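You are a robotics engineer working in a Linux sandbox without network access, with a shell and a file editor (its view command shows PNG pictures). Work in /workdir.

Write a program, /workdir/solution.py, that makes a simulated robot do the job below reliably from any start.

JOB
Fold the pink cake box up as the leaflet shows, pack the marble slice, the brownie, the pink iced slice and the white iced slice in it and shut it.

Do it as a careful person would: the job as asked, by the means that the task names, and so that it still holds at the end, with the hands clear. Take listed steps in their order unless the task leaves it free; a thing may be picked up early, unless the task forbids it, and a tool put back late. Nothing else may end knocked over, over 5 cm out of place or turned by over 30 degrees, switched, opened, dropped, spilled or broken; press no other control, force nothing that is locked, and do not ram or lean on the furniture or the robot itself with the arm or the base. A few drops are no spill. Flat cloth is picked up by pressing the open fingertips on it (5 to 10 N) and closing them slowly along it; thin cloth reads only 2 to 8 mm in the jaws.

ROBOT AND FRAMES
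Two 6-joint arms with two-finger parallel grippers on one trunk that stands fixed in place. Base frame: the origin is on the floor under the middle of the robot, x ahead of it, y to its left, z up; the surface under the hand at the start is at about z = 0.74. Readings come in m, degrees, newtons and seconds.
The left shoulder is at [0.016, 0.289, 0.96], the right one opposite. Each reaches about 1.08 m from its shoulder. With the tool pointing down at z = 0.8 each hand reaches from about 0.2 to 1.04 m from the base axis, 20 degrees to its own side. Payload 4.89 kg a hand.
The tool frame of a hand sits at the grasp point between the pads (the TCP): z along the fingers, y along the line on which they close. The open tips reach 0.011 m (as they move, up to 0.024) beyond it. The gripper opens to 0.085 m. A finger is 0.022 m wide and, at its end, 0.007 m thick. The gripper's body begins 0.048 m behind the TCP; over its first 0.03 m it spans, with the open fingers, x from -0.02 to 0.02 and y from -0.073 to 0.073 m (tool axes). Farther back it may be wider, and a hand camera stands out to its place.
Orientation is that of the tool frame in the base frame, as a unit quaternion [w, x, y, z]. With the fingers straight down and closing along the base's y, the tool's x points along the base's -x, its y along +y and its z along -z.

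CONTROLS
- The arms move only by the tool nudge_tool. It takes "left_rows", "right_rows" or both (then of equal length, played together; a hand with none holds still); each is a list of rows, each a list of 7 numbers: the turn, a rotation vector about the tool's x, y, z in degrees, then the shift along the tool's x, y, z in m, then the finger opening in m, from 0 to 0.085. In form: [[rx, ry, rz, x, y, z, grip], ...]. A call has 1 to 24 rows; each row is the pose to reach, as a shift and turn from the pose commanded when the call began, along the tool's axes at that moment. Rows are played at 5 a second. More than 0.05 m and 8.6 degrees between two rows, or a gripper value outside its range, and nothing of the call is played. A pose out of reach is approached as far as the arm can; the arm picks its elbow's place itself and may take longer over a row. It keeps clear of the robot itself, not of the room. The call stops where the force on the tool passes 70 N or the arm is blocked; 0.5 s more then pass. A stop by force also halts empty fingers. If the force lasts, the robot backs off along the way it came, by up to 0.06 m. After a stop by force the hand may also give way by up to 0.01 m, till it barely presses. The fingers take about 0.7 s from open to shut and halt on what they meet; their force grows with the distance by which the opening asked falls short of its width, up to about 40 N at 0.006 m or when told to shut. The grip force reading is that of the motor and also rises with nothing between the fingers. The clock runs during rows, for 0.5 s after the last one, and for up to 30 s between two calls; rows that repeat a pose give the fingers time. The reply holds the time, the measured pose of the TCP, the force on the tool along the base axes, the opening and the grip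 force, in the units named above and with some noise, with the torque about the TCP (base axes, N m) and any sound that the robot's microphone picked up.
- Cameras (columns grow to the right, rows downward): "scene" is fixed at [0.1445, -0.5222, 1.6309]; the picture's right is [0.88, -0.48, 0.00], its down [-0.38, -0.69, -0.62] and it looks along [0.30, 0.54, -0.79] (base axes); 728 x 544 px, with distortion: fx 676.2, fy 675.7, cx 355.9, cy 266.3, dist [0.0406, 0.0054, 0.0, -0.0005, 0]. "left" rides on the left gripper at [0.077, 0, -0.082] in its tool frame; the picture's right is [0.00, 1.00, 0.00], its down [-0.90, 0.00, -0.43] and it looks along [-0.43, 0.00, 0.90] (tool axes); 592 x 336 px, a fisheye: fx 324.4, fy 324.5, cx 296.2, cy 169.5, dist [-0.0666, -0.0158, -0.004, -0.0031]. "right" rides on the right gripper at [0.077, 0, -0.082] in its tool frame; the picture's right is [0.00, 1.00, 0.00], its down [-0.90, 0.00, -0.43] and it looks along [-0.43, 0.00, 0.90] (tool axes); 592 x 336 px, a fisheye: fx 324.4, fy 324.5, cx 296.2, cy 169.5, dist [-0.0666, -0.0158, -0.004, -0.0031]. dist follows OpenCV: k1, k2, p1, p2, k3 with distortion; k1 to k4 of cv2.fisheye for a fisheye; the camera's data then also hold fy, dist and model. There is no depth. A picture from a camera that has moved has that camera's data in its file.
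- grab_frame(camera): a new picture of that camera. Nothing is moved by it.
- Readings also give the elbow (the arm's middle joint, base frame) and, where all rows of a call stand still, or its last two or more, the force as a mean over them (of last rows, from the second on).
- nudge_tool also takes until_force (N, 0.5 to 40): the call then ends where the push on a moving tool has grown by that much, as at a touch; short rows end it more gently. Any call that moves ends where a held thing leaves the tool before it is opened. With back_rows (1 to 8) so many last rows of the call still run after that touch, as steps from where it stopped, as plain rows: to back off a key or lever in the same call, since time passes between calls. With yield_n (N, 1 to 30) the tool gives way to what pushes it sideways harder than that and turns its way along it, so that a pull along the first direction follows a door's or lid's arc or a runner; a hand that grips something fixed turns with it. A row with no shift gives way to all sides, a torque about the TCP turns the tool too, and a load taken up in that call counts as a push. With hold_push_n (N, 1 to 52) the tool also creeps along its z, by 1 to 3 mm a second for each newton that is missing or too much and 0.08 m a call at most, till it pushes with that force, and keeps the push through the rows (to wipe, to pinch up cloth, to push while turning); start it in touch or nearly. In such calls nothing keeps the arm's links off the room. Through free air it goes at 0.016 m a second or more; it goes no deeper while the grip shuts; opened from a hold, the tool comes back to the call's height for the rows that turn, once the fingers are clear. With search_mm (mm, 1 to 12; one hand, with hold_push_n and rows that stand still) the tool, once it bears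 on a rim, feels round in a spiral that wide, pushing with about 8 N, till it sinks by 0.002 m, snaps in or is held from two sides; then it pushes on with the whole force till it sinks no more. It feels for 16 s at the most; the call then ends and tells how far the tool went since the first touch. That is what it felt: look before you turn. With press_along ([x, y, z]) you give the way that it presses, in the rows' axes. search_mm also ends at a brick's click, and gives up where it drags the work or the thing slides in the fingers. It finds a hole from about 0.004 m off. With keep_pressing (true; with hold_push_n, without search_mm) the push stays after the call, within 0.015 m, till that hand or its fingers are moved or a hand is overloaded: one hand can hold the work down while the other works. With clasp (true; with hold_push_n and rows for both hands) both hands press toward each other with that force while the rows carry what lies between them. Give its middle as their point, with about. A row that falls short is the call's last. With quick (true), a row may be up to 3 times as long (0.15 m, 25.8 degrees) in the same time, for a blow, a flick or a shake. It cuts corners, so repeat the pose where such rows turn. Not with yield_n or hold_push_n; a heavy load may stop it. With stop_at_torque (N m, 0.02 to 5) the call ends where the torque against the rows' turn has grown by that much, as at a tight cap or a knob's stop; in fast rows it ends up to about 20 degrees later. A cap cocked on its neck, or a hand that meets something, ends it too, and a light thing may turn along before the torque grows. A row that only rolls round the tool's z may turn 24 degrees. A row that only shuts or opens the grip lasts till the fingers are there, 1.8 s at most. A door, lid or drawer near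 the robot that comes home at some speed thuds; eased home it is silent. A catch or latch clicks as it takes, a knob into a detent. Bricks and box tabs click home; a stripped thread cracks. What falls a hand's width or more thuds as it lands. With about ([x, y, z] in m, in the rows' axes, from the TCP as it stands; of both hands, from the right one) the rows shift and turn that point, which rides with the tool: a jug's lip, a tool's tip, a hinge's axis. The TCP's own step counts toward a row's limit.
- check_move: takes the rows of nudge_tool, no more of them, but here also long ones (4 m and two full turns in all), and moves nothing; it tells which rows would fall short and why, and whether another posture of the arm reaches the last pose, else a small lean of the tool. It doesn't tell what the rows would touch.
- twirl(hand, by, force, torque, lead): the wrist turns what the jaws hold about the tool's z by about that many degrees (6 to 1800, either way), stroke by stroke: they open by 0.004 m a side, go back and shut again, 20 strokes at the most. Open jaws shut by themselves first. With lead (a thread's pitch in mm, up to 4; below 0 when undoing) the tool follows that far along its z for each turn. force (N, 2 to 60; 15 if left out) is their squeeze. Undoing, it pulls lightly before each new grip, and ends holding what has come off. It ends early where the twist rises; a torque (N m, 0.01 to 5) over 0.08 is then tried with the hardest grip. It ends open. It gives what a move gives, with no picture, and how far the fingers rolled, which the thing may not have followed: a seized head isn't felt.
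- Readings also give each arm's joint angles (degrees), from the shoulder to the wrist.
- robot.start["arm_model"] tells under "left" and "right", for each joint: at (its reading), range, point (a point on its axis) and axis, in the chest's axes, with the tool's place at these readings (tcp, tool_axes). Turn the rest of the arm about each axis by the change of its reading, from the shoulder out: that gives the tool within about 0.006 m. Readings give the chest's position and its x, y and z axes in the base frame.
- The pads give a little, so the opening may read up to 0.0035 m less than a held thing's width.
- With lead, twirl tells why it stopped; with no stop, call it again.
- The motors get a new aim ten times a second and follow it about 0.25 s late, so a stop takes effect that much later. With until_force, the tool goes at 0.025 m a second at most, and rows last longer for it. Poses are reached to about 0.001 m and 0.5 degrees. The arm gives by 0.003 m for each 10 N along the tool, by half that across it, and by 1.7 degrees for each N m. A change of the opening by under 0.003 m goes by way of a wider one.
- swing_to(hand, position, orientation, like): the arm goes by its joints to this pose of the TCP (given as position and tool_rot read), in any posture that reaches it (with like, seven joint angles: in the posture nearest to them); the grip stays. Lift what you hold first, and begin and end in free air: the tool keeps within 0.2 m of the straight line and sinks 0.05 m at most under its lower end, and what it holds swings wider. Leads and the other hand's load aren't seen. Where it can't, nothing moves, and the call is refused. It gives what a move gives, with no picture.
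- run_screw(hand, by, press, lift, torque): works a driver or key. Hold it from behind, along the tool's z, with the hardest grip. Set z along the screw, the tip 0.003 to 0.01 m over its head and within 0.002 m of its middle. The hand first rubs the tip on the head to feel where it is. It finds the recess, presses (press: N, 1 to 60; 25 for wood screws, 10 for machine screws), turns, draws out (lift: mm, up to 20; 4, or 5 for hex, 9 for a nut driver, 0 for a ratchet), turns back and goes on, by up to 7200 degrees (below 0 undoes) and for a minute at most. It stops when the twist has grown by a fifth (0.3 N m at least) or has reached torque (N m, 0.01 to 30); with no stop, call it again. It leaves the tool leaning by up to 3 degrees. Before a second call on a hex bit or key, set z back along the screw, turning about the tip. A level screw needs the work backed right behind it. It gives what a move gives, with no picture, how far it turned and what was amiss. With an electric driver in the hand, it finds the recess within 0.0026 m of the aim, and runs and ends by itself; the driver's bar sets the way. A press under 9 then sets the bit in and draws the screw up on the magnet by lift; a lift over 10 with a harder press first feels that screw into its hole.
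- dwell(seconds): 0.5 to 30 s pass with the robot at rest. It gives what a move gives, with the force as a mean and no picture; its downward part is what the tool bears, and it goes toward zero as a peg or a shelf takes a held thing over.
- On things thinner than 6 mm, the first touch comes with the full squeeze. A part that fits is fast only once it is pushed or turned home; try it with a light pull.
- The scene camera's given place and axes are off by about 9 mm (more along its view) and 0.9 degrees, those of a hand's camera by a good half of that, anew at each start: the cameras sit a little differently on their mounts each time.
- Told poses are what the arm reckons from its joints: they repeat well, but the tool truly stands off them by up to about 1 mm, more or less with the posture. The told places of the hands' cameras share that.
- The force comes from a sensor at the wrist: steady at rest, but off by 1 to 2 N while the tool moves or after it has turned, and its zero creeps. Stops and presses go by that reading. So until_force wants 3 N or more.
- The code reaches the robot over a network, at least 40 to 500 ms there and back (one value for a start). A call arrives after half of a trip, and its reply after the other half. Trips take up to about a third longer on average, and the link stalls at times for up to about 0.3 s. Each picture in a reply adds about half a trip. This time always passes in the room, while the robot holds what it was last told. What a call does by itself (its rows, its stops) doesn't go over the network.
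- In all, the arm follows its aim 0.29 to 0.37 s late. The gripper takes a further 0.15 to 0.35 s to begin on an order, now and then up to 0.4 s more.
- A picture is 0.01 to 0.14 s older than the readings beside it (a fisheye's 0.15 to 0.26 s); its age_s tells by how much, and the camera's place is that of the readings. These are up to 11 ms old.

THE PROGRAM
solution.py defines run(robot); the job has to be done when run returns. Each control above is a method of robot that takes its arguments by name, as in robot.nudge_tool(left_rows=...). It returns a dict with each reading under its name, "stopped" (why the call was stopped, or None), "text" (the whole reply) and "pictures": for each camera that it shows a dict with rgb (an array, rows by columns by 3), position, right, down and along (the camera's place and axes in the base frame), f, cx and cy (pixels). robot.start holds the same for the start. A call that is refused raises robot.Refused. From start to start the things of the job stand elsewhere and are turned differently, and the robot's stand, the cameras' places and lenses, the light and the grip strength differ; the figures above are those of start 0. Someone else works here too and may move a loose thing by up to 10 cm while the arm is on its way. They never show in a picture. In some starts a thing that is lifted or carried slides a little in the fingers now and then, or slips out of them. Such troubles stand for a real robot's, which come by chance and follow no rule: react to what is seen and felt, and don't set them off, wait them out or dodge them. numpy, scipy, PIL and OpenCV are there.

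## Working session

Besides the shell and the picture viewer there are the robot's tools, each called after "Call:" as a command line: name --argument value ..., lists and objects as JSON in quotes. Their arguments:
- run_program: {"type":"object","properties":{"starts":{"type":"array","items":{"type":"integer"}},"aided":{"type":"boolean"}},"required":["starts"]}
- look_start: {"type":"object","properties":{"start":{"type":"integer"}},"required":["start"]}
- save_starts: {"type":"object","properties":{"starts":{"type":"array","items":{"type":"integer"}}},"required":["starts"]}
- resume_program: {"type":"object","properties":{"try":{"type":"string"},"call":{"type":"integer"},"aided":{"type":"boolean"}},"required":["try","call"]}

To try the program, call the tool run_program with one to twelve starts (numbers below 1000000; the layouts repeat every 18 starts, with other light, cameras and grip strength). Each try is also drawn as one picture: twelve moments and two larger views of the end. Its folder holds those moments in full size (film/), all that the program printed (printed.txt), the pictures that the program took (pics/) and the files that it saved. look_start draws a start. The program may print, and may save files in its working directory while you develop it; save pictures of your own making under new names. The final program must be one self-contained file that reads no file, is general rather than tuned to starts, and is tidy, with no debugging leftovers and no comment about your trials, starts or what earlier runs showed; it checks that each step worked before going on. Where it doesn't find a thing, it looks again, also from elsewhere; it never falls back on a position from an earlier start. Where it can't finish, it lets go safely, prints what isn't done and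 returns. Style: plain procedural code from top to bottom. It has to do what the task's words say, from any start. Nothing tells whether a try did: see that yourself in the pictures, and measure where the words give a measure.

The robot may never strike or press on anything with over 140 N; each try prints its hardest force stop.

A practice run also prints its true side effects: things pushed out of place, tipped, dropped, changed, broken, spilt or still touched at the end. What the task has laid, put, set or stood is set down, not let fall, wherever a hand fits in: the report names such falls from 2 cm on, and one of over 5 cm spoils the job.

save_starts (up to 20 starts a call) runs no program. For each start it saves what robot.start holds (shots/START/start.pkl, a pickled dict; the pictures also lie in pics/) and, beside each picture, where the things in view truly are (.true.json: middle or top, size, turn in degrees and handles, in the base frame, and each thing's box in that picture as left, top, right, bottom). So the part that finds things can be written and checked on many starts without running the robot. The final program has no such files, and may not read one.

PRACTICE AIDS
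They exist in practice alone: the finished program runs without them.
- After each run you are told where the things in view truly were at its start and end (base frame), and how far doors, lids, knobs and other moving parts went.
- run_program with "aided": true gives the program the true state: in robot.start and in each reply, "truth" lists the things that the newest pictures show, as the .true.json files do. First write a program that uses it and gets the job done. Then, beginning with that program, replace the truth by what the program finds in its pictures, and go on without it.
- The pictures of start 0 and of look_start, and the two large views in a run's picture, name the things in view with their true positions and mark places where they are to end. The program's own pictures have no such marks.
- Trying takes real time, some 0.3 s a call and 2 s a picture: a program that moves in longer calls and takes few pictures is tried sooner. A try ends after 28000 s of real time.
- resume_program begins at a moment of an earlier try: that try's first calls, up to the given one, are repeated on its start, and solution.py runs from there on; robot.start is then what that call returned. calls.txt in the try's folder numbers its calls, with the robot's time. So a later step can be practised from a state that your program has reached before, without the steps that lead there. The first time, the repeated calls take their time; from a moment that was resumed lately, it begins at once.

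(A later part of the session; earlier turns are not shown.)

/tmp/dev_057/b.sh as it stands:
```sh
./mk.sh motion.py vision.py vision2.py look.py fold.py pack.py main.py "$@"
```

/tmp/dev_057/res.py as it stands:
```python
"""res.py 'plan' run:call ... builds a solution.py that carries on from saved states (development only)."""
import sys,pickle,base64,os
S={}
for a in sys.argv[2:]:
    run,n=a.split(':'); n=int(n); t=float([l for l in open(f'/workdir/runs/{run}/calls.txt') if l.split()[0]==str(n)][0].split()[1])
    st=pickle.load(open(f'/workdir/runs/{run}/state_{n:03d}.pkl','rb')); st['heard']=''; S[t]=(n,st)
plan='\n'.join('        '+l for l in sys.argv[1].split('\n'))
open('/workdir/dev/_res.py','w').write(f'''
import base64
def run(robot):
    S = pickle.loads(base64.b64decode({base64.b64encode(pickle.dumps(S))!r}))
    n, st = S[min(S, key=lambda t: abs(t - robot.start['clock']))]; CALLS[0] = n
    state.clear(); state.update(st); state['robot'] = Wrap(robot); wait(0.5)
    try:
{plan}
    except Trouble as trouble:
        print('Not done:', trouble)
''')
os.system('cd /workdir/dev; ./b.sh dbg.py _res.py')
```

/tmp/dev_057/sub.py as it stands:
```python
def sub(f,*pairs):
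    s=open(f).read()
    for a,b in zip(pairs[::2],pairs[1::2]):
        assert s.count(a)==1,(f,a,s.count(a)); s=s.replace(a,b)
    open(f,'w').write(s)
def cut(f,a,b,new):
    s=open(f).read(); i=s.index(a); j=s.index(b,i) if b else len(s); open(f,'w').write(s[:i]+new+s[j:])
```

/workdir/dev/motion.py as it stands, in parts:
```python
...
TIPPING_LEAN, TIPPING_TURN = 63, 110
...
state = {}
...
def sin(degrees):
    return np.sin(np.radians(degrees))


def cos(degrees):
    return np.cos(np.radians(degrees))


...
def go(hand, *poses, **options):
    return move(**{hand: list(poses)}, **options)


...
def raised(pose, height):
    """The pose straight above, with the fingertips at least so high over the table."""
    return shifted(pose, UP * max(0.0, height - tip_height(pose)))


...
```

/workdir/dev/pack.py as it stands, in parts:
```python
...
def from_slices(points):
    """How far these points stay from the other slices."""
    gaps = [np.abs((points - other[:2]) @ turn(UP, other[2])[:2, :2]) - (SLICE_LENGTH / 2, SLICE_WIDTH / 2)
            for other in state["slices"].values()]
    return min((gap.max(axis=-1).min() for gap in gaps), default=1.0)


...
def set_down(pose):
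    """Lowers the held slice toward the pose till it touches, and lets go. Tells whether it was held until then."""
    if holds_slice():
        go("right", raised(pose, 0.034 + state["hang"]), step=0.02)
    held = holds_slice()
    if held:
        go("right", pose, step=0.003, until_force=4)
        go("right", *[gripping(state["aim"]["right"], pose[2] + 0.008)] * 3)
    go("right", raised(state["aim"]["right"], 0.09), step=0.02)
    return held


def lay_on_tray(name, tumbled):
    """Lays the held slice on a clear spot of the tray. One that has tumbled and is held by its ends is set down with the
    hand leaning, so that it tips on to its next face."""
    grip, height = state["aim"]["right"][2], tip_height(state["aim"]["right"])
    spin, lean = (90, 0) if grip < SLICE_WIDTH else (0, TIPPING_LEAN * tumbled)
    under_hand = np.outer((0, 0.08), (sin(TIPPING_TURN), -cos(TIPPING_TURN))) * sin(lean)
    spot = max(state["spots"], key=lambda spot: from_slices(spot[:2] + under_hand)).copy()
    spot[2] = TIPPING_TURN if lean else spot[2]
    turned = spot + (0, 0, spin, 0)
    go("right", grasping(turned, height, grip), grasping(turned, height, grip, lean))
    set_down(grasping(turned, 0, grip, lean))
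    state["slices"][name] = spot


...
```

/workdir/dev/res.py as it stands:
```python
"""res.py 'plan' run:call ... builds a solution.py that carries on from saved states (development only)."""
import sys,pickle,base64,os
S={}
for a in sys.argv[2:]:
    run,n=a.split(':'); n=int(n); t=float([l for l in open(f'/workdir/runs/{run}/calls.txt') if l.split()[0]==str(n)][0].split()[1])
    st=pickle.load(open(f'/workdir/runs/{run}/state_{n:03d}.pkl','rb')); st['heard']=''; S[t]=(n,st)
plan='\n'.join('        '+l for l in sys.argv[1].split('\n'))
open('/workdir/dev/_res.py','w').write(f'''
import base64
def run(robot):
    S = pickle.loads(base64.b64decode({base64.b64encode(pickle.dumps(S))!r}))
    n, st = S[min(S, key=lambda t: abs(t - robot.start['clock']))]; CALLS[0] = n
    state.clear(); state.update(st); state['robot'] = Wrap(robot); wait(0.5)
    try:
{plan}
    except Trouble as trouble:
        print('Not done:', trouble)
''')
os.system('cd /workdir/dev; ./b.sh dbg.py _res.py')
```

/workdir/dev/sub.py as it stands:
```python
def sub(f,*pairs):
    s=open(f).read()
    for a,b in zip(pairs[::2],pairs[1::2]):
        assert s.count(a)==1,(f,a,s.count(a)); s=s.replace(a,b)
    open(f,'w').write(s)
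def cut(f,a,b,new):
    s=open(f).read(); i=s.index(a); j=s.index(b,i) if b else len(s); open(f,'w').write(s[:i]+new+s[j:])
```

```bash
cd /workdir/dev; python3 - <<'E'
from sub import *
sub('pack.py','''    under_hand = np.outer((0, 0.08), (sin(TIPPING_TURN), -cos(TIPPING_TURN))) * sin(lean)
    spot = max(state["spots"], key=lambda spot: from_slices(spot[:2] + under_hand)).copy()
''','''    under_hand = np.outer((0.09, 0.14), (sin(TIPPING_TURN), -cos(TIPPING_TURN))) * sin(lean)
    spot = max(state["spots"], key=lambda spot: (from_slices(spot[:2]) > 0.04, from_slices(spot[:2] + under_hand))).copy()
''')
E
python3 res.py "SEED=1; MODES=['on','on','end','side','rim','table','wall','box']
$(cat inj.txt)" 057_start31:210 056_start30:219 057_start29:213 057_start34:219 057_start36:209 057_start37:201 057_start38:208
```

```text
(no output)
```

Call:
resume_program --try "057_start29" --call 213 --aided true

```text
start 29: the program ran to its end; ended at 842 s after 271 calls; force stops 0; side effects: none; picture: runs/068_start29/film.png
truly, at the start (base frame, m): pink cake box middle [0.389, 0.154, 0.741], turned -95.0 degrees; marble slice middle [0.345, -0.174, 0.755], turned -33.0 degrees; pink cake box inside top [0.391, 0.154, 0.742], turned -95.0 degrees; brownie middle [0.416, -0.219, 0.755], turned -33.0 degrees; pink iced slice middle [0.469, -0.135, 0.755], turned -33.0 degrees; white iced slice middle [0.399, -0.089, 0.755], turned -33.0 degrees; pink cake box left lid wing middle [0.58, 0.248, 0.741], turned to 0.0 degrees (shut 90.0, open 0.0); pink cake box lid middle [0.566, 0.137, 0.741], turned to 0.0 degrees (shut 90.0, open 0.0); pink cake box lid flap middle [0.649, 0.129, 0.741], turned to -0.0 degrees (shut 90.0, open 0.0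); pink cake box back wall middle [0.48, 0.145, 0.741], turned to -0.0 degrees (shut 90.0, open 0.0); pink cake box left back ear middle [0.491, 0.266, 0.741], turned to 0.0 degrees (shut 90.0, open 0.0); box leaflet middle [0.868, 0.215, 0.873], turned -91.0 degrees; pink cake box right lid wing middle [0.559, 0.025, 0.741], turned to 0.0 degrees (shut 90.0, open 0.0); pink cake box left side middle [0.401, 0.275, 0.741], turned to -0.0 degrees (shut 90.0, open 0.0); pink cake box right back ear middle [0.467, 0.024, 0.741], turned to 0.0 degrees (shut 90.0, open 0.0); pink cake box right side middle [0.378, 0.032, 0.741], turned to -0.0 degrees (shut 90.0, open 0.0)
truly, at the end (base frame, m): pink cake box right lid wing middle [0.436, 0.088, 0.772], turned to 93.7 degrees (shut 90.0, open 0.0); pink cake box lid middle [0.441, 0.179, 0.792], turned to 93.6 degrees (shut 90.0, open 0.0); pink cake box right side middle [0.433, 0.083, 0.767], turned to 89.5 degrees (shut 90.0, open 0.0); pink cake box left lid wing middle [0.44, 0.271, 0.772], turned to 93.1 degrees (shut 90.0, open 0.0); pink cake box left side middle [0.438, 0.276, 0.767], turned to 89.5 degrees (shut 90.0, open 0.0); pink cake box back wall middle [0.501, 0.178, 0.767], turned to 87.8 degrees (shut 90.0, open 0.0); pink cake box wall top middle [0.373, 0.181, 0.793], turned to 85.4 degrees (shut 90.0, open 0.0); pink cake box left front ear middle [0.375, 0.248, 0.767], turned to 89.6 degrees (shut 90.0, open 0.0); pink cake box lid flap middle [0.379, 0.181, 0.768], turned to 86.3 degrees (shut 90.0, open 0.0); pink cake box inner wall middle [0.376, 0.181, 0.768], turned to 93.8 degrees (shut 90.0, open 0.0); pink cake box front wall middle [0.371, 0.181, 0.767], turned to 89.5 degrees (shut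 90.0, open 0.0); cake finger tray middle [0.404, -0.157, 0.745], turned -32.0 degrees; box leaflet middle [0.868, 0.215, 0.873], turned -91.0 degrees
truly, parts that move: pink cake box left lid wing turns from 90 (shut) to 0 (open) degrees: 0 at the start, 0 to 93.7 on the way, 93.1 at the end; pink cake box lid turns from 90 (shut) to 0 (open) degrees: 0 at the start, 0 to 93.7 on the way, 93.6 at the end; pink cake box lid flap turns from 90 (shut) to 0 (open) degrees: -0 at the start, -0 to 107.9 on the way, 86.3 at the end; pink cake box back wall turns from 90 (shut) to 0 (open) degrees: -0 at the start, -0 to 87.8 on the way, 87.8 at the end; pink cake box left back ear turns from 90 (shut) to 0 (open) degrees: 0 at the start, 0 to 89.5 on the way, 89.5 at the end; pink cake box right lid wing turns from 90 (shut) to 0 (open) degrees: 0 at the start, 0 to 94.4 on the way, 93.7 at the end; pink cake box left side turns from 90 (shut) to 0 (open) degrees: -0 at the start, -0 to 89.5 on the way, 89.5 at the end; pink cake box right back ear turns from 90 (shut) to 0 (open) degrees: 0 at the start, 0 to 89.5 on the way, 89.5 at the end
```

Call:
resume_program --try "057_start34" --call 219 --aided true

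```text
start 34: the program ran to its end; ended at 820 s after 261 calls; force stops 0; side effects: none; picture: runs/069_start34/film.png
truly, at the start (base frame, m): pink cake box middle [0.357, 0.141, 0.741], turned -58.0 degrees; marble slice middle [0.343, -0.175, 0.755], turned -115.0 degrees; pink cake box inside top [0.358, 0.142, 0.742], turned -58.0 degrees; brownie middle [0.307, -0.251, 0.755], turned -115.0 degrees; pink iced slice middle [0.397, -0.294, 0.755], turned -115.0 degrees; white iced slice middle [0.433, -0.218, 0.755], turned -115.0 degrees; pink cake box right lid wing middle [0.57, 0.141, 0.741], turned to 0.0 degrees (shut 90.0, open 0.0); pink cake box right back ear middle [0.497, 0.085, 0.741], turned to 0.0 degrees (shut 90.0, open 0.0); pink cake box lid middle [0.508, 0.234, 0.741], turned to -0.0 degrees (shut 90.0, open 0.0); cake finger tray middle [0.37, -0.234, 0.745], turned -115.0 degrees; pink cake box back wall middle [0.434, 0.189, 0.741], turned to -0.0 degrees (shut 90.0, open 0.0); pink cake box right side middle [0.42, 0.037, 0.741], turned to -0.0 degrees (shut 90.0, open 0.0); pink cake box lid flap middle [0.579, 0.278, 0.741], turned to -0.0 degrees (shut 90.0, open 0.0); box leaflet middle [0.851, 0.223, 0.873], turned -92.0 degrees; pink cake box left lid wing middle [0.452, 0.332, 0.741], turned to 0.0 degrees (shut 90.0, open 0.0); pink cake box right front ear middle [0.342, -0.01, 0.741], turned to -0.0 degrees (shut 90.0, open 0.0)
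truly, at the end (base frame, m): pink cake box middle [0.423, 0.141, 0.741], turned -90.0 degrees; pink cake box right lid wing middle [0.425, 0.049, 0.773], turned to 93.5 degrees (shut 90.0, open 0.0); pink cake box left lid wing middle [0.425, 0.232, 0.773], turned to 93.8 degrees (shut 90.0, open 0.0); pink cake box lid middle [0.428, 0.141, 0.792], turned to 92.8 degrees (shut 90.0, open 0.0); pink cake box right side middle [0.423, 0.044, 0.767], turned to 89.4 degrees (shut 90.0, open 0.0); pink cake box left side middle [0.423, 0.237, 0.767], turned to 89.4 degrees (shut 90.0, open 0.0); pink cake box wall top middle [0.36, 0.141, 0.793], turned to 86.6 degrees (shut 90.0, open 0.0); pink cake box back wall middle [0.488, 0.141, 0.767], turned to 87.7 degrees (shut 90.0, open 0.0); pink cake box left front ear middle [0.36, 0.208, 0.767], turned to 89.6 degrees (shut 90.0, open 0.0); pink cake box lid flap middle [0.366, 0.141, 0.77], turned to 87.1 degrees (shut 90.0, open 0.0); pink cake box inner wall middle [0.363, 0.141, 0.768], turned to 92.6 degrees (shut 90.0, open 0.0); pink cake box front wall middle [0.358, 0.141, 0.767], turned to 89.5 degrees (shut 90.0, open 0.0); cake finger tray middle [0.368, -0.223, 0.745], turned -116.0 degrees; box leaflet middle [0.851, 0.223, 0.873], turned -92.0 degrees
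truly, parts that move: pink cake box right lid wing turns from 90 (shut) to 0 (open) degrees: 0 at the start, 0 to 94.3 on the way, 93.5 at the end; pink cake box right back ear turns from 90 (shut) to 0 (open) degrees: 0 at the start, 0 to 89.5 on the way, 89.5 at the end; pink cake box lid turns from 90 (shut) to 0 (open) degrees: -0 at the start, -0 to 93.2 on the way, 92.8 at the end; pink cake box back wall turns from 90 (shut) to 0 (open) degrees: -0 at the start, -0 to 90.5 on the way, 87.7 at the end; pink cake box right side turns from 90 (shut) to 0 (open) degrees: -0 at the start, -0 to 89.4 on the way, 89.4 at the end; pink cake box lid flap turns from 90 (shut) to 0 (open) degrees: -0 at the start, -0 to 112.4 on the way, 87.1 at the end; pink cake box left lid wing turns from 90 (shut) to 0 (open) degrees: 0 at the start, 0 to 94.5 on the way, 93.8 at the end; pink cake box right front ear turns from 90 (shut) to 0 (open) degrees: -0 at the start, -0 to 89.6 on the way, 89.6 at the end
```

Call:
resume_program --try "056_start30" --call 219 --aided true

```text
start 30: the program ran to its end; ended at 770 s after 234 calls; force stops 0; side effects: none; picture: runs/070_start30/film.png
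truly, at the start (base frame, m): pink cake box middle [0.431, 0.223, 0.741], turned -107.0 degrees; marble slice middle [0.477, -0.259, 0.755], turned 88.0 degrees; pink cake box inside top [0.432, 0.223, 0.742], turned -107.0 degrees; brownie middle [0.479, -0.175, 0.755], turned 88.0 degrees; pink iced slice middle [0.379, -0.172, 0.755], turned 88.0 degrees; white iced slice middle [0.377, -0.256, 0.755], turned 88.0 degrees; pink cake box lid flap middle [0.681, 0.149, 0.741], turned to -0.0 degrees (shut 90.0, open 0.0); pink cake box lid middle [0.601, 0.173, 0.741], turned to 0.0 degrees (shut 90.0, open 0.0); pink cake box right lid wing middle [0.573, 0.064, 0.741], turned to 0.0 degrees (shut 90.0, open 0.0); pink cake box back wall middle [0.518, 0.198, 0.741], turned to -0.0 degrees (shut 90.0, open 0.0); pink cake box left lid wing middle [0.637, 0.279, 0.741], turned to 0.0 degrees (shut 90.0, open 0.0); box leaflet middle [0.9, 0.174, 0.873], turned -92.0 degrees; pink cake box right back ear middle [0.483, 0.081, 0.741], turned to 0.0 degrees (shut 90.0, open 0.0); pink cake box left back ear middle [0.552, 0.314, 0.741], turned to 0.0 degrees (shut 90.0, open 0.0); pink cake box right side middle [0.396, 0.106, 0.741], turned to -0.0 degrees (shut 90.0, open 0.0); churn bridge middle [0.581, -0.715, 0.793], turned -90.0 degrees
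truly, at the end (base frame, m): pink cake box right lid wing middle [0.422, 0.051, 0.773], turned to 94.1 degrees (shut 90.0, open 0.0); pink cake box left lid wing middle [0.423, 0.234, 0.773], turned to 92.7 degrees (shut 90.0, open 0.0); pink cake box lid middle [0.426, 0.142, 0.793], turned to 92.6 degrees (shut 90.0, open 0.0); pink cake box right side middle [0.42, 0.046, 0.767], turned to 89.4 degrees (shut 90.0, open 0.0); pink cake box left side middle [0.421, 0.239, 0.767], turned to 89.5 degrees (shut 90.0, open 0.0); pink cake box wall top middle [0.358, 0.143, 0.793], turned to 84.0 degrees (shut 90.0, open 0.0); pink cake box back wall middle [0.486, 0.142, 0.767], turned to 87.7 degrees (shut 90.0, open 0.0); pink cake box lid flap middle [0.364, 0.143, 0.77], turned to 87.2 degrees (shut 90.0, open 0.0); pink cake box inner wall middle [0.361, 0.143, 0.768], turned to 95.2 degrees (shut 90.0, open 0.0); pink cake box front wall middle [0.355, 0.143, 0.767], turned to 89.5 degrees (shut 90.0, open 0.0); cake finger tray middle [0.428, -0.215, 0.745], turned 88.0 degrees
truly, parts that move: pink cake box lid flap turns from 90 (shut) to 0 (open) degrees: -0 at the start, -0 to 111.9 on the way, 87.2 at the end; pink cake box lid turns from 90 (shut) to 0 (open) degrees: 0 at the start, 0 to 93.1 on the way, 92.6 at the end; pink cake box right lid wing turns from 90 (shut) to 0 (open) degrees: 0 at the start, 0 to 94.9 on the way, 94.1 at the end; pink cake box back wall turns from 90 (shut) to 0 (open) degrees: -0 at the start, -0 to 90.5 on the way, 87.7 at the end; pink cake box left lid wing turns from 90 (shut) to 0 (open) degrees: 0 at the start, 0 to 93.3 on the way, 92.7 at the end; pink cake box right back ear turns from 90 (shut) to 0 (open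) degrees: 0 at the start, 0 to 89.5 on the way, 89.5 at the end; pink cake box left back ear turns from 90 (shut) to 0 (open) degrees: 0 at the start, 0 to 90.2 on the way, 89.5 at the end; pink cake box right side turns from 90 (shut) to 0 (open) degrees: -0 at the start, -0 to 89.4 on the way, 89.4 at the end
```

```bash
cd /workdir/dev; ./pk.sh $(ls ../runs | tail -3) | sed 's/pick_slice *the force on the tool *//g'
```

```text
== 068_start29 
 218h0(t0 z15 e2) P80
 m on: 231h1(t90 z21 e2) P80 [233 z10.6] LAY 244h0(t180 z15 e1) 247h0(t180 z15 e2) P80 PLACE 262b0(t180 z13 e2) => [3.0,63.0,13.0] tilt 180 266h0(t0 z15 e3) P80
 b on: 279h1(t89 z21 e1) P80 LAY 293h1(t180 z15 e1) 296h1(t180 z15 e1) P80 [298 z10.7] LAY 309h1(t89 z21 e3) 312h1(t89 z21 e3) P80 LAY 325h0(t0 z15 e2) 328h0(t0 z15 e2) P80 PLACE 343b0(t0 z13 e1) => [3.0,22.0,13.0] tilt 0 347h0(t0 z15 e2) P80
 p wall: 358s- 364h1(t89 z19 e1) P70 [366 z9.7] LAY 377h1(t180 z15 e1) P80 [379 z11.2] LAY 390h1(t89 z21 e3) 393h1(t89 z21 e3) P80 [395 z11.0] LAY 406h0(t0 z15 e1) P80 PLACE 421b0(t0 z13 e2) => [3.0,-22.0,13.0] tilt 0 425h0(t0 z15 e3) 428h0(t0 z15 e3) P80
 w table: 438s- 444h0(t0 z11 e1) P80 PLACE 459b0(t0 z13 e2) => [3.0,-64.0,13.0] tilt 0
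== 069_start34 
 224h0(t0 z15 e1) P80
 m wall: 235s- 241h1(t90 z17 e2) P80 LAY 254h0(t0 z15 e0) 257h0(t0 z15 e0) P80 PLACE 272b0(t0 z13 e1) => [4.0,64.0,13.0] tilt 0 276h0(t0 z15 e1) P80
 b on: 289h1(t180 z15 e1) P80 LAY 302h1(t89 z21 e3) 305h- 311h1(t89 z21 e1) P80 LAY 324h0(t0 z15 e1) 327h0(t0 z15 e1) P80 PLACE 342b0(t0 z13 e1) => [4.0,22.0,13.0] tilt 0 346h0(t0 z15 e1) P80
 p end: 359h0(t0 z15 e0) P50 LAY 372h0(t0 z15 e0) P80 PLACE 387b0(t0 z13 e1) => [4.0,-22.0,13.0] tilt 0 391h0(t0 z15 e0) P79
 w wall: 402s- 408h1(t180 z11 e5) P80 LAY 421h1(t89 z21 e3) 424h1(t89 z21 e3) P80 LAY 437h0(t0 z15 e1) 440h0(t0 z15 e0) P80 PLACE 455b0(t0 z13 e1) => [4.0,-67.0,13.0] tilt 0
== 070_start30 
 224h0(t0 z15 e1) P79
 m wall: 235s- 241h0(t0 z11 e1) P80 249h- 255h0(t0 z11 e1) P70 PLACE 270b0(t0 z13 e1) => [5.0,66.0,13.0] tilt 0 274h0(t0 z15 e0) P80
 b on: 287h1(t180 z15 e1) P79 LAY 300h1(t89 z21 e2) 303h1(t89 z21 e2) P80 [305 z10.5] LAY 316h0(t0 z15 e1) P80 [318 z10.2] PLACE 331b0(t0 z13 e2) => [4.0,23.0,13.0] tilt 0 335h0(t0 z15 e0) P80
 p end: 348h0(t0 z15 e1) P50 LAY 361h0(t0 z15 e1) P80 PLACE 376b0(t0 z13 e1) => [5.0,-22.0,13.0] tilt 0 380h0(t0 z15 e2) P80
 w wall: 391s- 397h0(t0 z11 e1) P69 LAY 410h0(t0 z15 e2) 413h0(t0 z15 e2) P80 PLACE 428b0(t0 z13 e2) => [4.0,-66.0,13.0] tilt 0
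```

```bash
cd /workdir/dev; python3 - <<'E'
from sub import *
sub('pack.py','go("right", raised(pose, 0.034 + state["hang"]), step=0.02)\n    held','go("right", raised(pose, 0.034 + state["hang"]), step=0.01, until_force=12)\n    held')
E
mkdir -p old/v70; cp *.py old/v70/; ./b.sh dbg.py; python3 mockrun.py 3 2>&1 | tail -2 | cut -c1-300
```

```text
3 t=556 calls=234 [0.42  0.153 0.   ] [make_room/calibrate: elbow 22 (right)]  
```

Call:
run_program --starts '[41,42,43,44,45,46]'

```text
start 41: the program ran to its end; ended at 581 s after 301 calls; force stops 0; side effects: none; picture: runs/071_start41/film.png
truly, at the start (base frame, m): pink cake box middle [0.349, 0.169, 0.741], turned -83.0 degrees; marble slice middle [0.363, -0.08, 0.755], turned -110.0 degrees; pink cake box inside top [0.351, 0.17, 0.742], turned -83.0 degrees; brownie middle [0.334, -0.159, 0.755], turned -110.0 degrees; pink iced slice middle [0.428, -0.194, 0.755], turned -110.0 degrees; white iced slice middle [0.457, -0.115, 0.755], turned -110.0 degrees; pink cake box lid middle [0.526, 0.191, 0.741], turned to -0.0 degrees (shut 90.0, open 0.0); pink cake box lid flap middle [0.608, 0.201, 0.741], turned to -0.0 degrees (shut 90.0, open 0.0); pink cake box back wall middle [0.44, 0.18, 0.741], turned to -0.0 degrees (shut 90.0, open 0.0); pink cake box right lid wing middle [0.543, 0.08, 0.741], turned to 0.0 degrees (shut 90.0, open 0.0); pink cake box left lid wing middle [0.515, 0.303, 0.741], turned to 0.0 degrees (shut 90.0, open 0.0); pink cake box right back ear middle [0.454, 0.06, 0.741], turned to 0.0 degrees (shut 90.0, open 0.0); pink cake box left back ear middle [0.424, 0.301, 0.741], turned to 0.0 degrees (shut 90.0, open 0.0); cake finger tray middle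 [0.396, -0.137, 0.745], turned -110.0 degrees; pink cake box right side middle [0.364, 0.048, 0.741], turned to -0.0 degrees (shut 90.0, open 0.0); pink cake box left side middle [0.335, 0.291, 0.741], turned to -0.0 degrees (shut 90.0, open 0.0)
truly, at the end (base frame, m): pink cake box right lid wing middle [0.429, 0.088, 0.774], turned to 93.3 degrees (shut 90.0, open 0.0); pink cake box left lid wing middle [0.429, 0.27, 0.774], turned to 94.0 degrees (shut 90.0, open 0.0); pink cake box lid middle [0.433, 0.179, 0.793], turned to 92.0 degrees (shut 90.0, open 0.0); pink cake box right side middle [0.427, 0.083, 0.767], turned to 89.4 degrees (shut 90.0, open 0.0); pink cake box left side middle [0.427, 0.276, 0.767], turned to 89.4 degrees (shut 90.0, open 0.0); pink cake box back wall middle [0.493, 0.179, 0.767], turned to 87.7 degrees (shut 90.0, open 0.0); pink cake box wall top middle [0.364, 0.179, 0.793], turned to 86.0 degrees (shut 90.0, open 0.0); pink cake box left front ear middle [0.364, 0.246, 0.767], turned to 89.6 degrees (shut 90.0, open 0.0); pink cake box lid flap middle [0.371, 0.179, 0.772], turned to 87.8 degrees (shut 90.0, open 0.0); pink cake box inner wall middle [0.367, 0.179, 0.768], turned to 93.2 degrees (shut 90.0, open 0.0); pink cake box front wall middle [0.362, 0.179, 0.767], turned to 89.5 degrees (shut 90.0, open 0.0); cake finger tray middle [0.396, -0.137, 0.745], turned -110.0 degrees; box leaflet middle [0.86, 0.248, 0.873], turned -86.0 degrees
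truly, parts that move: pink cake box lid turns from 90 (shut) to 0 (open) degrees: -0 at the start, -0.9 to 92.6 on the way, 92 at the end; pink cake box lid flap turns from 90 (shut) to 0 (open) degrees: -0 at the start, -0 to 126.1 on the way, 87.8 at the end; pink cake box back wall turns from 90 (shut) to 0 (open) degrees: -0 at the start, -2.4 to 87.7 on the way, 87.7 at the end; pink cake box right lid wing turns from 90 (shut) to 0 (open) degrees: 0 at the start, 0 to 159.8 on the way, 93.3 at the end; pink cake box left lid wing turns from 90 (shut) to 0 (open) degrees: 0 at the start, 0 to 161.2 on the way, 94 at the end; pink cake box right back ear turns from 90 (shut) to 0 (open) degrees: 0 at the start, -7.1 to 157.3 on the way, 89.5 at the end; pink cake box left back ear turns from 90 (shut) to 0 (open) degrees: 0 at the start, -8.9 to 156.4 on the way, 89.5 at the end; pink cake box right side turns from 90 (shut) to 0 (open) degrees: -0 at the start, -0 to 141.1 on the way, 89.4 at the end

start 42: the program ran to its end; ended at 611 s after 310 calls; force stops 0; side effects: none; picture: runs/071_start42/film.png
truly, at the start (base frame, m): pink cake box middle [0.376, 0.255, 0.741], turned -106.0 degrees; marble slice middle [0.445, -0.188, 0.755], turned 120.0 degrees; pink cake box inside top [0.378, 0.254, 0.742], turned -106.0 degrees; brownie middle [0.403, -0.116, 0.755], turned 120.0 degrees; pink iced slice middle [0.316, -0.166, 0.755], turned 120.0 degrees; white iced slice middle [0.359, -0.239, 0.755], turned 120.0 degrees; pink cake box lid middle [0.547, 0.205, 0.741], turned to 0.0 degrees (shut 90.0, open 0.0); pink cake box back wall middle [0.464, 0.23, 0.741], turned to -0.0 degrees (shut 90.0, open 0.0); pink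 cake box right lid wing middle [0.519, 0.097, 0.741], turned to 0.0 degrees (shut 90.0, open 0.0); pink cake box lid flap middle [0.627, 0.183, 0.741], turned to -0.0 degrees (shut 90.0, open 0.0); pink cake box right back ear middle [0.429, 0.113, 0.741], turned to 0.0 degrees (shut 90.0, open 0.0); pink cake box left lid wing middle [0.581, 0.312, 0.741], turned to 0.0 degrees (shut 90.0, open 0.0); pink cake box left back ear middle [0.497, 0.347, 0.741], turned to 0.0 degrees (shut 90.0, open 0.0); pink cake box right side middle [0.343, 0.137, 0.741], turned to 0.0 degrees (shut 90.0, open 0.0); cake finger tray middle [0.381, -0.177, 0.745], turned 120.0 degrees; pink cake box left side middle [0.41, 0.372, 0.741], turned to -0.0 degrees (shut 90.0, open 0.0)
truly, at the end (base frame, m): pink cake box right lid wing middle [0.418, 0.075, 0.773], turned to 93.4 degrees (shut 90.0, open 0.0); pink cake box left lid wing middle [0.432, 0.257, 0.773], turned to 93.9 degrees (shut 90.0, open 0.0); pink cake box lid middle [0.428, 0.166, 0.793], turned to 92.2 degrees (shut 90.0, open 0.0); pink cake box right side middle [0.416, 0.07, 0.767], turned to 89.4 degrees (shut 90.0, open 0.0); pink cake box left side middle [0.43, 0.262, 0.767], turned to 89.4 degrees (shut 90.0, open 0.0); pink cake box back wall middle [0.488, 0.161, 0.767], turned to 87.7 degrees (shut 90.0, open 0.0); pink cake box wall top middle [0.36, 0.171, 0.793], turned to 85.5 degrees (shut 90.0, open 0.0); pink cake box lid flap middle [0.367, 0.17, 0.771], turned to 87.6 degrees (shut 90.0, open 0.0); pink cake box inner wall middle [0.363, 0.171, 0.768], turned to 93.6 degrees (shut 90.0, open 0.0); pink cake box front wall middle [0.358, 0.171, 0.767], turned to 89.5 degrees (shut 90.0,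 open 0.0); cake finger tray middle [0.381, -0.177, 0.745], turned 120.0 degrees; box leaflet middle [0.852, 0.284, 0.873], turned -87.0 degrees
truly, parts that move: pink cake box lid turns from 90 (shut) to 0 (open) degrees: 0 at the start, -1.6 to 92.4 on the way, 92.2 at the end; pink cake box back wall turns from 90 (shut) to 0 (open) degrees: -0 at the start, -2.2 to 87.7 on the way, 87.7 at the end; pink cake box right lid wing turns from 90 (shut) to 0 (open) degrees: 0 at the start, 0 to 160.2 on the way, 93.4 at the end; pink cake box lid flap turns from 90 (shut) to 0 (open) degrees: -0 at the start, -0.2 to 125.1 on the way, 87.6 at the end; pink cake box right back ear turns from 90 (shut) to 0 (open) degrees: 0 at the start, -7.3 to 157.4 on the way, 89.5 at the end; pink cake box left lid wing turns from 90 (shut) to 0 (open) degrees: 0 at the start, 0 to 160.9 on the way, 93.9 at the end; pink cake box left back ear turns from 90 (shut) to 0 (open) degrees: 0 at the start, -9.2 to 155.9 on the way, 89.5 at the end; pink cake box right side turns from 90 (shut) to 0 (open) degrees: 0 at the start, 0 to 141.3 on the way, 89.4 at the end

start 43: the program ran to its end; ended at 332 s after 187 calls; force stops 1, the hardest at 70 N; side effects: none; picture: runs/071_start43/film.png
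truly, at the start (base frame, m): pink cake box middle [0.508, 0.181, 0.741], turned -91.0 degrees; marble slice middle [0.457, -0.132, 0.755], turned -170.0 degrees; pink cake box inside top [0.509, 0.181, 0.742], turned -91.0 degrees; brownie middle [0.375, -0.147, 0.755], turned -170.0 degrees; pink iced slice middle [0.393, -0.246, 0.755], turned -170.0 degrees; white iced slice middle [0.475, -0.231, 0.755], turned -170.0 degrees; pink cake box back wall middle [0.599, 0.18, 0.741], turned to -0.0 degrees (shut 90.0, open 0.0); pink cake box right side middle [0.507, 0.059, 0.741], turned to -0.0 degrees (shut 90.0, open 0.0); pink cake box right back ear middle [0.596, 0.058, 0.741], turned to 0.0 degrees (shut 90.0, open 0.0); pink cake box front wall middle [0.418, 0.182, 0.741], turned to -0.0 degrees (shut 90.0, open 0.0); pink cake box lid middle [0.686, 0.179, 0.741], turned to 0.0 degrees (shut 90.0, open 0.0); pink cake box right front ear middle [0.415, 0.061, 0.741], turned to -0.0 degrees (shut 90.0, open 0.0); pink cake box wall top middle [0.389, 0.183, 0.741], turned to -0.0 degrees (shut 90.0, open 0.0); pink cake box left side middle [0.51, 0.303, 0.741], turned to -0.0 degrees (shut 90.0, open 0.0); pink cake box left back ear middle [0.6, 0.302, 0.741], turned to 0.0 degrees (shut 90.0, open 0.0); pink cake box right lid wing middle [0.688, 0.066, 0.741], turned to 0.0 degrees (shut 90.0, open 0.0)
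truly, at the end (base frame, m): pink cake box middle [0.523, 0.116, 0.741], turned -87.0 degrees; marble slice middle [0.457, -0.132, 0.755], turned -170.0 degrees; pink cake box inside top [0.524, 0.116, 0.742], turned -87.0 degrees; brownie middle [0.375, -0.147, 0.755], turned -170.0 degrees; pink iced slice middle [0.393, -0.246, 0.755], turned -170.0 degrees; white iced slice middle [0.475, -0.231, 0.755], turned -170.0 degrees; pink cake box right back ear middle [0.59, 0.048, 0.769], turned to 88.7 degrees (shut 90.0, open 0.0); pink cake box left back ear middle [0.582, 0.19, 0.77], turned to 88.4 degrees (shut 90.0, open 0.0); pink cake box right side middle [0.528, 0.017, 0.767], turned to 84.2 degrees (shut 90.0, open 0.0); pink cake box left side middle [0.518, 0.214, 0.767], turned to 84.0 degrees (shut 90.0, open 0.0); pink cake box inner wall middle [0.45, 0.112, 0.794], turned to 73.1 degrees (shut 90.0, open 0.0); pink cake box right front ear middle [0.461, 0.043, 0.77], turned to 83.2 degrees (shut 90.0, open 0.0); pink cake box left front ear middle [0.454, 0.182, 0.77], turned to 83.0 degrees (shut 90.0, open 0.0); pink cake box front wall middle [0.442, 0.112, 0.761], turned to 50.5 degrees (shut 90.0, open 0.0); pink cake box back wall middle [0.614, 0.121, 0.741], turned to -0.1 degrees (shut 90.0, open 0.0); pink cake box right lid wing middle [0.71, 0.013, 0.741], turned to 0.1 degrees (shut 90.0, open 0.0)
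truly, parts that move: pink cake box back wall turns from 90 (shut) to 0 (open) degrees: -0 at the start, -1.7 to 0.5 on the way, -0.1 at the end; pink cake box right side turns from 90 (shut) to 0 (open) degrees: -0 at the start, -0 to 142.9 on the way, 84.2 at the end; pink cake box right back ear turns from 90 (shut) to 0 (open) degrees: 0 at the start, -10.6 to 156.6 on the way, 88.7 at the end; pink cake box front wall turns from 90 (shut) to 0 (open) degrees: -0 at the start, -0.1 to 90.5 on the way, 50.5 at the end; pink cake box lid turns from 90 (shut) to 0 (open) degrees: 0 at the start, -0.2 to 0 on the way, -0.2 at the end; pink cake box right front ear turns from 90 (shut) to 0 (open) degrees: -0 at the start, -10.6 to 147.6 on the way, 83.2 at the end; pink cake box wall top turns from 90 (shut) to 0 (open) degrees: -0 at the start, -0 to 73.2 on the way, 37 at the end; pink cake box left side turns from 90 (shut) to 0 (open) degrees: -0 at the start, -0 to 141.8 on the way, 84 at the end
Stopped: the box could not be brought to its place. Not done: fold the box, pack the slices, shut the box.

start 44: the program ran to its end; ended at 569 s after 301 calls; force stops 0; side effects: none; picture: runs/071_start44/film.png
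truly, at the start (base frame, m): pink cake box middle [0.362, 0.046, 0.741], turned -112.0 degrees; marble slice middle [0.393, -0.334, 0.756], turned 13.0 degrees; pink cake box inside top [0.363, 0.046, 0.742], turned -112.0 degrees; brownie middle [0.475, -0.316, 0.756], turned 13.0 degrees; pink iced slice middle [0.453, -0.218, 0.757], turned 13.0 degrees; white iced slice middle [0.371, -0.237, 0.757], turned 13.0 degrees; pink cake box lid middle [0.527, -0.02, 0.741], turned to 0.0 degrees (shut 90.0, open 0.0); pink cake box lid flap middle [0.604, -0.051, 0.741], turned to 0.0 degrees (shut 90.0, open 0.0); pink cake box left lid wing middle [0.571, 0.083, 0.741], turned to 0.0 degrees (shut 90.0, open 0.0); pink cake box back wall middle [0.446, 0.012, 0.741], turned to -0.0 degrees (shut 90.0, open 0.0); pink cake box right lid wing middle [0.488, -0.125, 0.741], turned to -0.2 degrees (shut 90.0, open 0.0); pink cake box left back ear middle [0.49, 0.126, 0.741], turned to 0.0 degrees (shut 90.0, open 0.0); pink cake box right back ear middle [0.4, -0.1, 0.741], turned to 0.0 degrees (shut 90.0, open 0.0); pink cake box left side middle [0.407, 0.159, 0.741], turned to 0.0 degrees (shut 90.0, open 0.0); pink cake box right side middle [0.316, -0.067, 0.741], turned to -0.0 degrees (shut 90.0, open 0.0); churn bridge middle [0.531, -0.815, 0.793], turned -90.0 degrees
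truly, at the end (base frame, m): pink cake box middle [0.436, 0.138, 0.741], turned -93.0 degrees; pink cake box right lid wing middle [0.433, 0.047, 0.773], turned to 95.4 degrees (shut 90.0, open 0.0); pink cake box lid middle [0.442, 0.138, 0.793], turned to 92.3 degrees (shut 90.0, open 0.0); pink cake box left lid wing middle [0.443, 0.23, 0.773], turned to 91.9 degrees (shut 90.0, open 0.0); pink cake box right side middle [0.431, 0.042, 0.767], turned to 89.5 degrees (shut 90.0, open 0.0); pink cake box left side middle [0.441, 0.234, 0.767], turned to 89.5 degrees (shut 90.0, open 0.0); pink cake box back wall middle [0.502, 0.134, 0.767], turned to 87.7 degrees (shut 90.0, open 0.0); pink cake box wall top middle [0.374, 0.142, 0.793], turned to 86.3 degrees (shut 90.0, open 0.0); pink cake box left front ear middle [0.377, 0.208, 0.767], turned to 89.6 degrees (shut 90.0, open 0.0); pink cake box lid flap middle [0.38, 0.141, 0.771], turned to 87.5 degrees (shut 90.0, open 0.0); pink cake box inner wall middle [0.376, 0.141, 0.768], turned to 92.9 degrees (shut 90.0, open 0.0); pink cake box front wall middle [0.371, 0.142, 0.767], turned to 89.5 degrees (shut 90.0, open 0.0); cake finger tray middle [0.423, -0.276, 0.745], turned 13.0 degrees; box leaflet middle [0.867, 0.113, 0.873], turned -91.0 degrees
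truly, parts that move: pink cake box lid turns from 90 (shut) to 0 (open) degrees: 0 at the start, -1.6 to 92.7 on the way, 92.3 at the end; pink cake box lid flap turns from 90 (shut) to 0 (open) degrees: 0 at the start, -0.1 to 125 on the way, 87.5 at the end; pink cake box left lid wing turns from 90 (shut) to 0 (open) degrees: 0 at the start, -0.1 to 157.7 on the way, 91.9 at the end; pink cake box back wall turns from 90 (shut) to 0 (open) degrees: -0 at the start, -2.4 to 87.7 on the way, 87.7 at the end; pink cake box right lid wing turns from 90 (shut) to 0 (open) degrees: -0.2 at the start, -0.2 to 163.2 on the way, 95.4 at the end; pink cake box left back ear turns from 90 (shut) to 0 (open) degrees: 0 at the start, -7.9 to 158.1 on the way, 89.5 at the end; pink cake box right back ear turns from 90 (shut) to 0 (open) degrees: 0 at the start, -10.2 to 157.5 on the way, 89.5 at the end; pink cake box left side turns from 90 (shut) to 0 (open) degrees: 0 at the start, 0 to 141.5 on the way, 89.5 at the end

start 45: the program ran to its end; ended at 603 s after 326 calls; force stops 0; side effects: none; picture: runs/071_start45/film.png
truly, at the start (base frame, m): pink cake box middle [0.443, 0.207, 0.741], turned -77.0 degrees; marble slice middle [0.559, -0.074, 0.755], turned 154.0 degrees; pink cake box inside top [0.444, 0.207, 0.742], turned -77.0 degrees; brownie middle [0.483, -0.038, 0.755], turned 154.0 degrees; pink iced slice middle [0.439, -0.128, 0.755], turned 154.0 degrees; white iced slice middle [0.515, -0.164, 0.755], turned 154.0 degrees; pink cake box lid middle [0.616, 0.248, 0.741], turned to -0.0 degrees (shut 90.0, open 0.0); pink cake box lid flap middle [0.697, 0.267, 0.741], turned to -0.0 degrees (shut 90.0, open 0.0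); pink cake box right lid wing middle [0.645, 0.139, 0.741], turned to 0.0 degrees (shut 90.0, open 0.0); pink cake box back wall middle [0.531, 0.228, 0.741], turned to -0.0 degrees (shut 90.0, open 0.0); pink cake box right back ear middle [0.558, 0.109, 0.741], turned to 0.0 degrees (shut 90.0, open 0.0); pink cake box left lid wing middle [0.593, 0.358, 0.741], turned to 0.0 degrees (shut 90.0, open 0.0); pink cake box left back ear middle [0.502, 0.346, 0.741], turned to 0.0 degrees (shut 90.0, open 0.0); pink cake box right side middle [0.471, 0.088, 0.741], turned to -0.0 degrees (shut 90.0, open 0.0); pink cake box left side middle [0.415, 0.326, 0.741], turned to -0.0 degrees (shut 90.0, open 0.0); cake finger tray middle [0.499, -0.101, 0.745], turned 154.0 degrees
truly, at the end (base frame, m): pink cake box right lid wing middle [0.418, 0.14, 0.774], turned to 93.8 degrees (shut 90.0, open 0.0); pink cake box left lid wing middle [0.419, 0.322, 0.774], turned to 94.0 degrees (shut 90.0, open 0.0); pink cake box lid middle [0.422, 0.231, 0.793], turned to 92.0 degrees (shut 90.0, open 0.0); pink cake box right side middle [0.416, 0.135, 0.767], turned to 89.7 degrees (shut 90.0, open 0.0); pink cake box left side middle [0.417, 0.328, 0.767], turned to 89.4 degrees (shut 90.0, open 0.0); pink cake box back wall middle [0.482, 0.231, 0.767], turned to 87.7 degrees (shut 90.0, open 0.0); pink cake box wall top middle [0.354, 0.232, 0.793], turned to 85.1 degrees (shut 90.0, open 0.0); pink cake box inner wall middle [0.357, 0.232, 0.768], turned to 94.1 degrees (shut 90.0, open 0.0); pink cake box front wall middle [0.352, 0.232, 0.767], turned to 89.5 degrees (shut 90.0, open 0.0); cake finger tray middle [0.499, -0.101, 0.745], turned 154.0 degrees
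truly, parts that move: pink cake box lid turns from 90 (shut) to 0 (open) degrees: -0 at the start, -1.3 to 92.5 on the way, 92 at the end; pink cake box lid flap turns from 90 (shut) to 0 (open) degrees: -0 at the start, -0.1 to 124.7 on the way, 87.8 at the end; pink cake box right lid wing turns from 90 (shut) to 0 (open) degrees: 0 at the start, 0 to 160.7 on the way, 93.8 at the end; pink cake box back wall turns from 90 (shut) to 0 (open) degrees: -0 at the start, -2.2 to 87.7 on the way, 87.7 at the end; pink cake box right back ear turns from 90 (shut) to 0 (open) degrees: 0 at the start, -8.7 to 156.9 on the way, 89.5 at the end; pink cake box left lid wing turns from 90 (shut) to 0 (open) degrees: 0 at the start, -0.1 to 161.2 on the way, 94 at the end; pink cake box left back ear turns from 90 (shut) to 0 (open) degrees: 0 at the start, -10.4 to 156.5 on the way, 89.5 at the end; pink cake box right side turns from 90 (shut) to 0 (open) degrees: -0 at the start, -0 to 141.9 on the way, 89.7 at the end

start 46: the program ran to its end; ended at 611 s after 310 calls; force stops 0; side effects: none; picture: runs/071_start46/film.png
truly, at the start (base frame, m): pink cake box middle [0.462, 0.215, 0.741], turned -75.0 degrees; marble slice middle [0.491, -0.175, 0.755], turned 20.0 degrees; pink cake box inside top [0.463, 0.216, 0.742], turned -75.0 degrees; brownie middle [0.57, -0.147, 0.755], turned 20.0 degrees; pink iced slice middle [0.537, -0.053, 0.755], turned 20.0 degrees; white iced slice middle [0.458, -0.081, 0.755], turned 20.0 degrees; cake finger tray middle [0.514, -0.114, 0.745], turned 20.0 degrees; pink cake box back wall middle [0.55, 0.24, 0.741], turned to -0.0 degrees (shut 90.0, open 0.0); pink cake box lid middle [0.634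, 0.263, 0.741], turned to -0.0 degrees (shut 90.0, open 0.0); pink cake box right back ear middle [0.581, 0.122, 0.741], turned to 0.0 degrees (shut 90.0, open 0.0); pink cake box right lid wing middle [0.667, 0.156, 0.741], turned to 0.0 degrees (shut 90.0, open 0.0); pink cake box lid flap middle [0.714, 0.285, 0.741], turned to -0.0 degrees (shut 90.0, open 0.0); pink cake box right side middle [0.495, 0.098, 0.741], turned to -0.0 degrees (shut 90.0, open 0.0); pink cake box left back ear middle [0.517, 0.357, 0.741], turned to 0.0 degrees (shut 90.0, open 0.0); pink cake box left lid wing middle [0.607, 0.372, 0.741], turned to 0.0 degrees (shut 90.0, open 0.0); pink cake box left side middle [0.43, 0.333, 0.741], turned to 0.0 degrees (shut 90.0, open 0.0)
truly, at the end (base frame, m): pink cake box right lid wing middle [0.419, 0.118, 0.773], turned to 93.7 degrees (shut 90.0, open 0.0); pink cake box lid middle [0.423, 0.21, 0.793], turned to 92.2 degrees (shut 90.0, open 0.0); pink cake box left lid wing middle [0.42, 0.3, 0.773], turned to 95.0 degrees (shut 90.0, open 0.0); pink cake box right side middle [0.417, 0.113, 0.767], turned to 89.4 degrees (shut 90.0, open 0.0); pink cake box left side middle [0.418, 0.306, 0.767], turned to 89.4 degrees (shut 90.0, open 0.0); pink cake box back wall middle [0.483, 0.209, 0.767], turned to 87.7 degrees (shut 90.0, open 0.0); pink cake box wall top middle [0.355, 0.21, 0.793], turned to 83.2 degrees (shut 90.0, open 0.0); pink cake box lid flap middle [0.361, 0.21, 0.771], turned to 87.6 degrees (shut 90.0, open 0.0); pink cake box inner wall middle [0.358, 0.21, 0.768], turned to 95.9 degrees (shut 90.0, open 0.0); pink cake box front wall middle [0.353, 0.21, 0.767], turned to 89.5 degrees (shut 90.0, open 0.0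); cake finger tray middle [0.514, -0.114, 0.745], turned 20.0 degrees
truly, parts that move: pink cake box back wall turns from 90 (shut) to 0 (open) degrees: -0 at the start, -1.7 to 87.7 on the way, 87.7 at the end; pink cake box lid turns from 90 (shut) to 0 (open) degrees: -0 at the start, -1.1 to 92.7 on the way, 92.2 at the end; pink cake box right back ear turns from 90 (shut) to 0 (open) degrees: 0 at the start, -8.6 to 157.6 on the way, 89.5 at the end; pink cake box right lid wing turns from 90 (shut) to 0 (open) degrees: 0 at the start, 0 to 160.7 on the way, 93.7 at the end; pink cake box lid flap turns from 90 (shut) to 0 (open) degrees: -0 at the start, -0.1 to 126.6 on the way, 87.6 at the end; pink cake box right side turns from 90 (shut) to 0 (open) degrees: -0 at the start, -0 to 141.6 on the way, 89.4 at the end; pink cake box left back ear turns from 90 (shut) to 0 (open) degrees: 0 at the start, -7.9 to 156.6 on the way, 89.5 at the end; pink cake box left lid wing turns from 90 (shut) to 0 (open) degrees: 0 at the start, 0 to 162.6 on the way, 95 at the end
```

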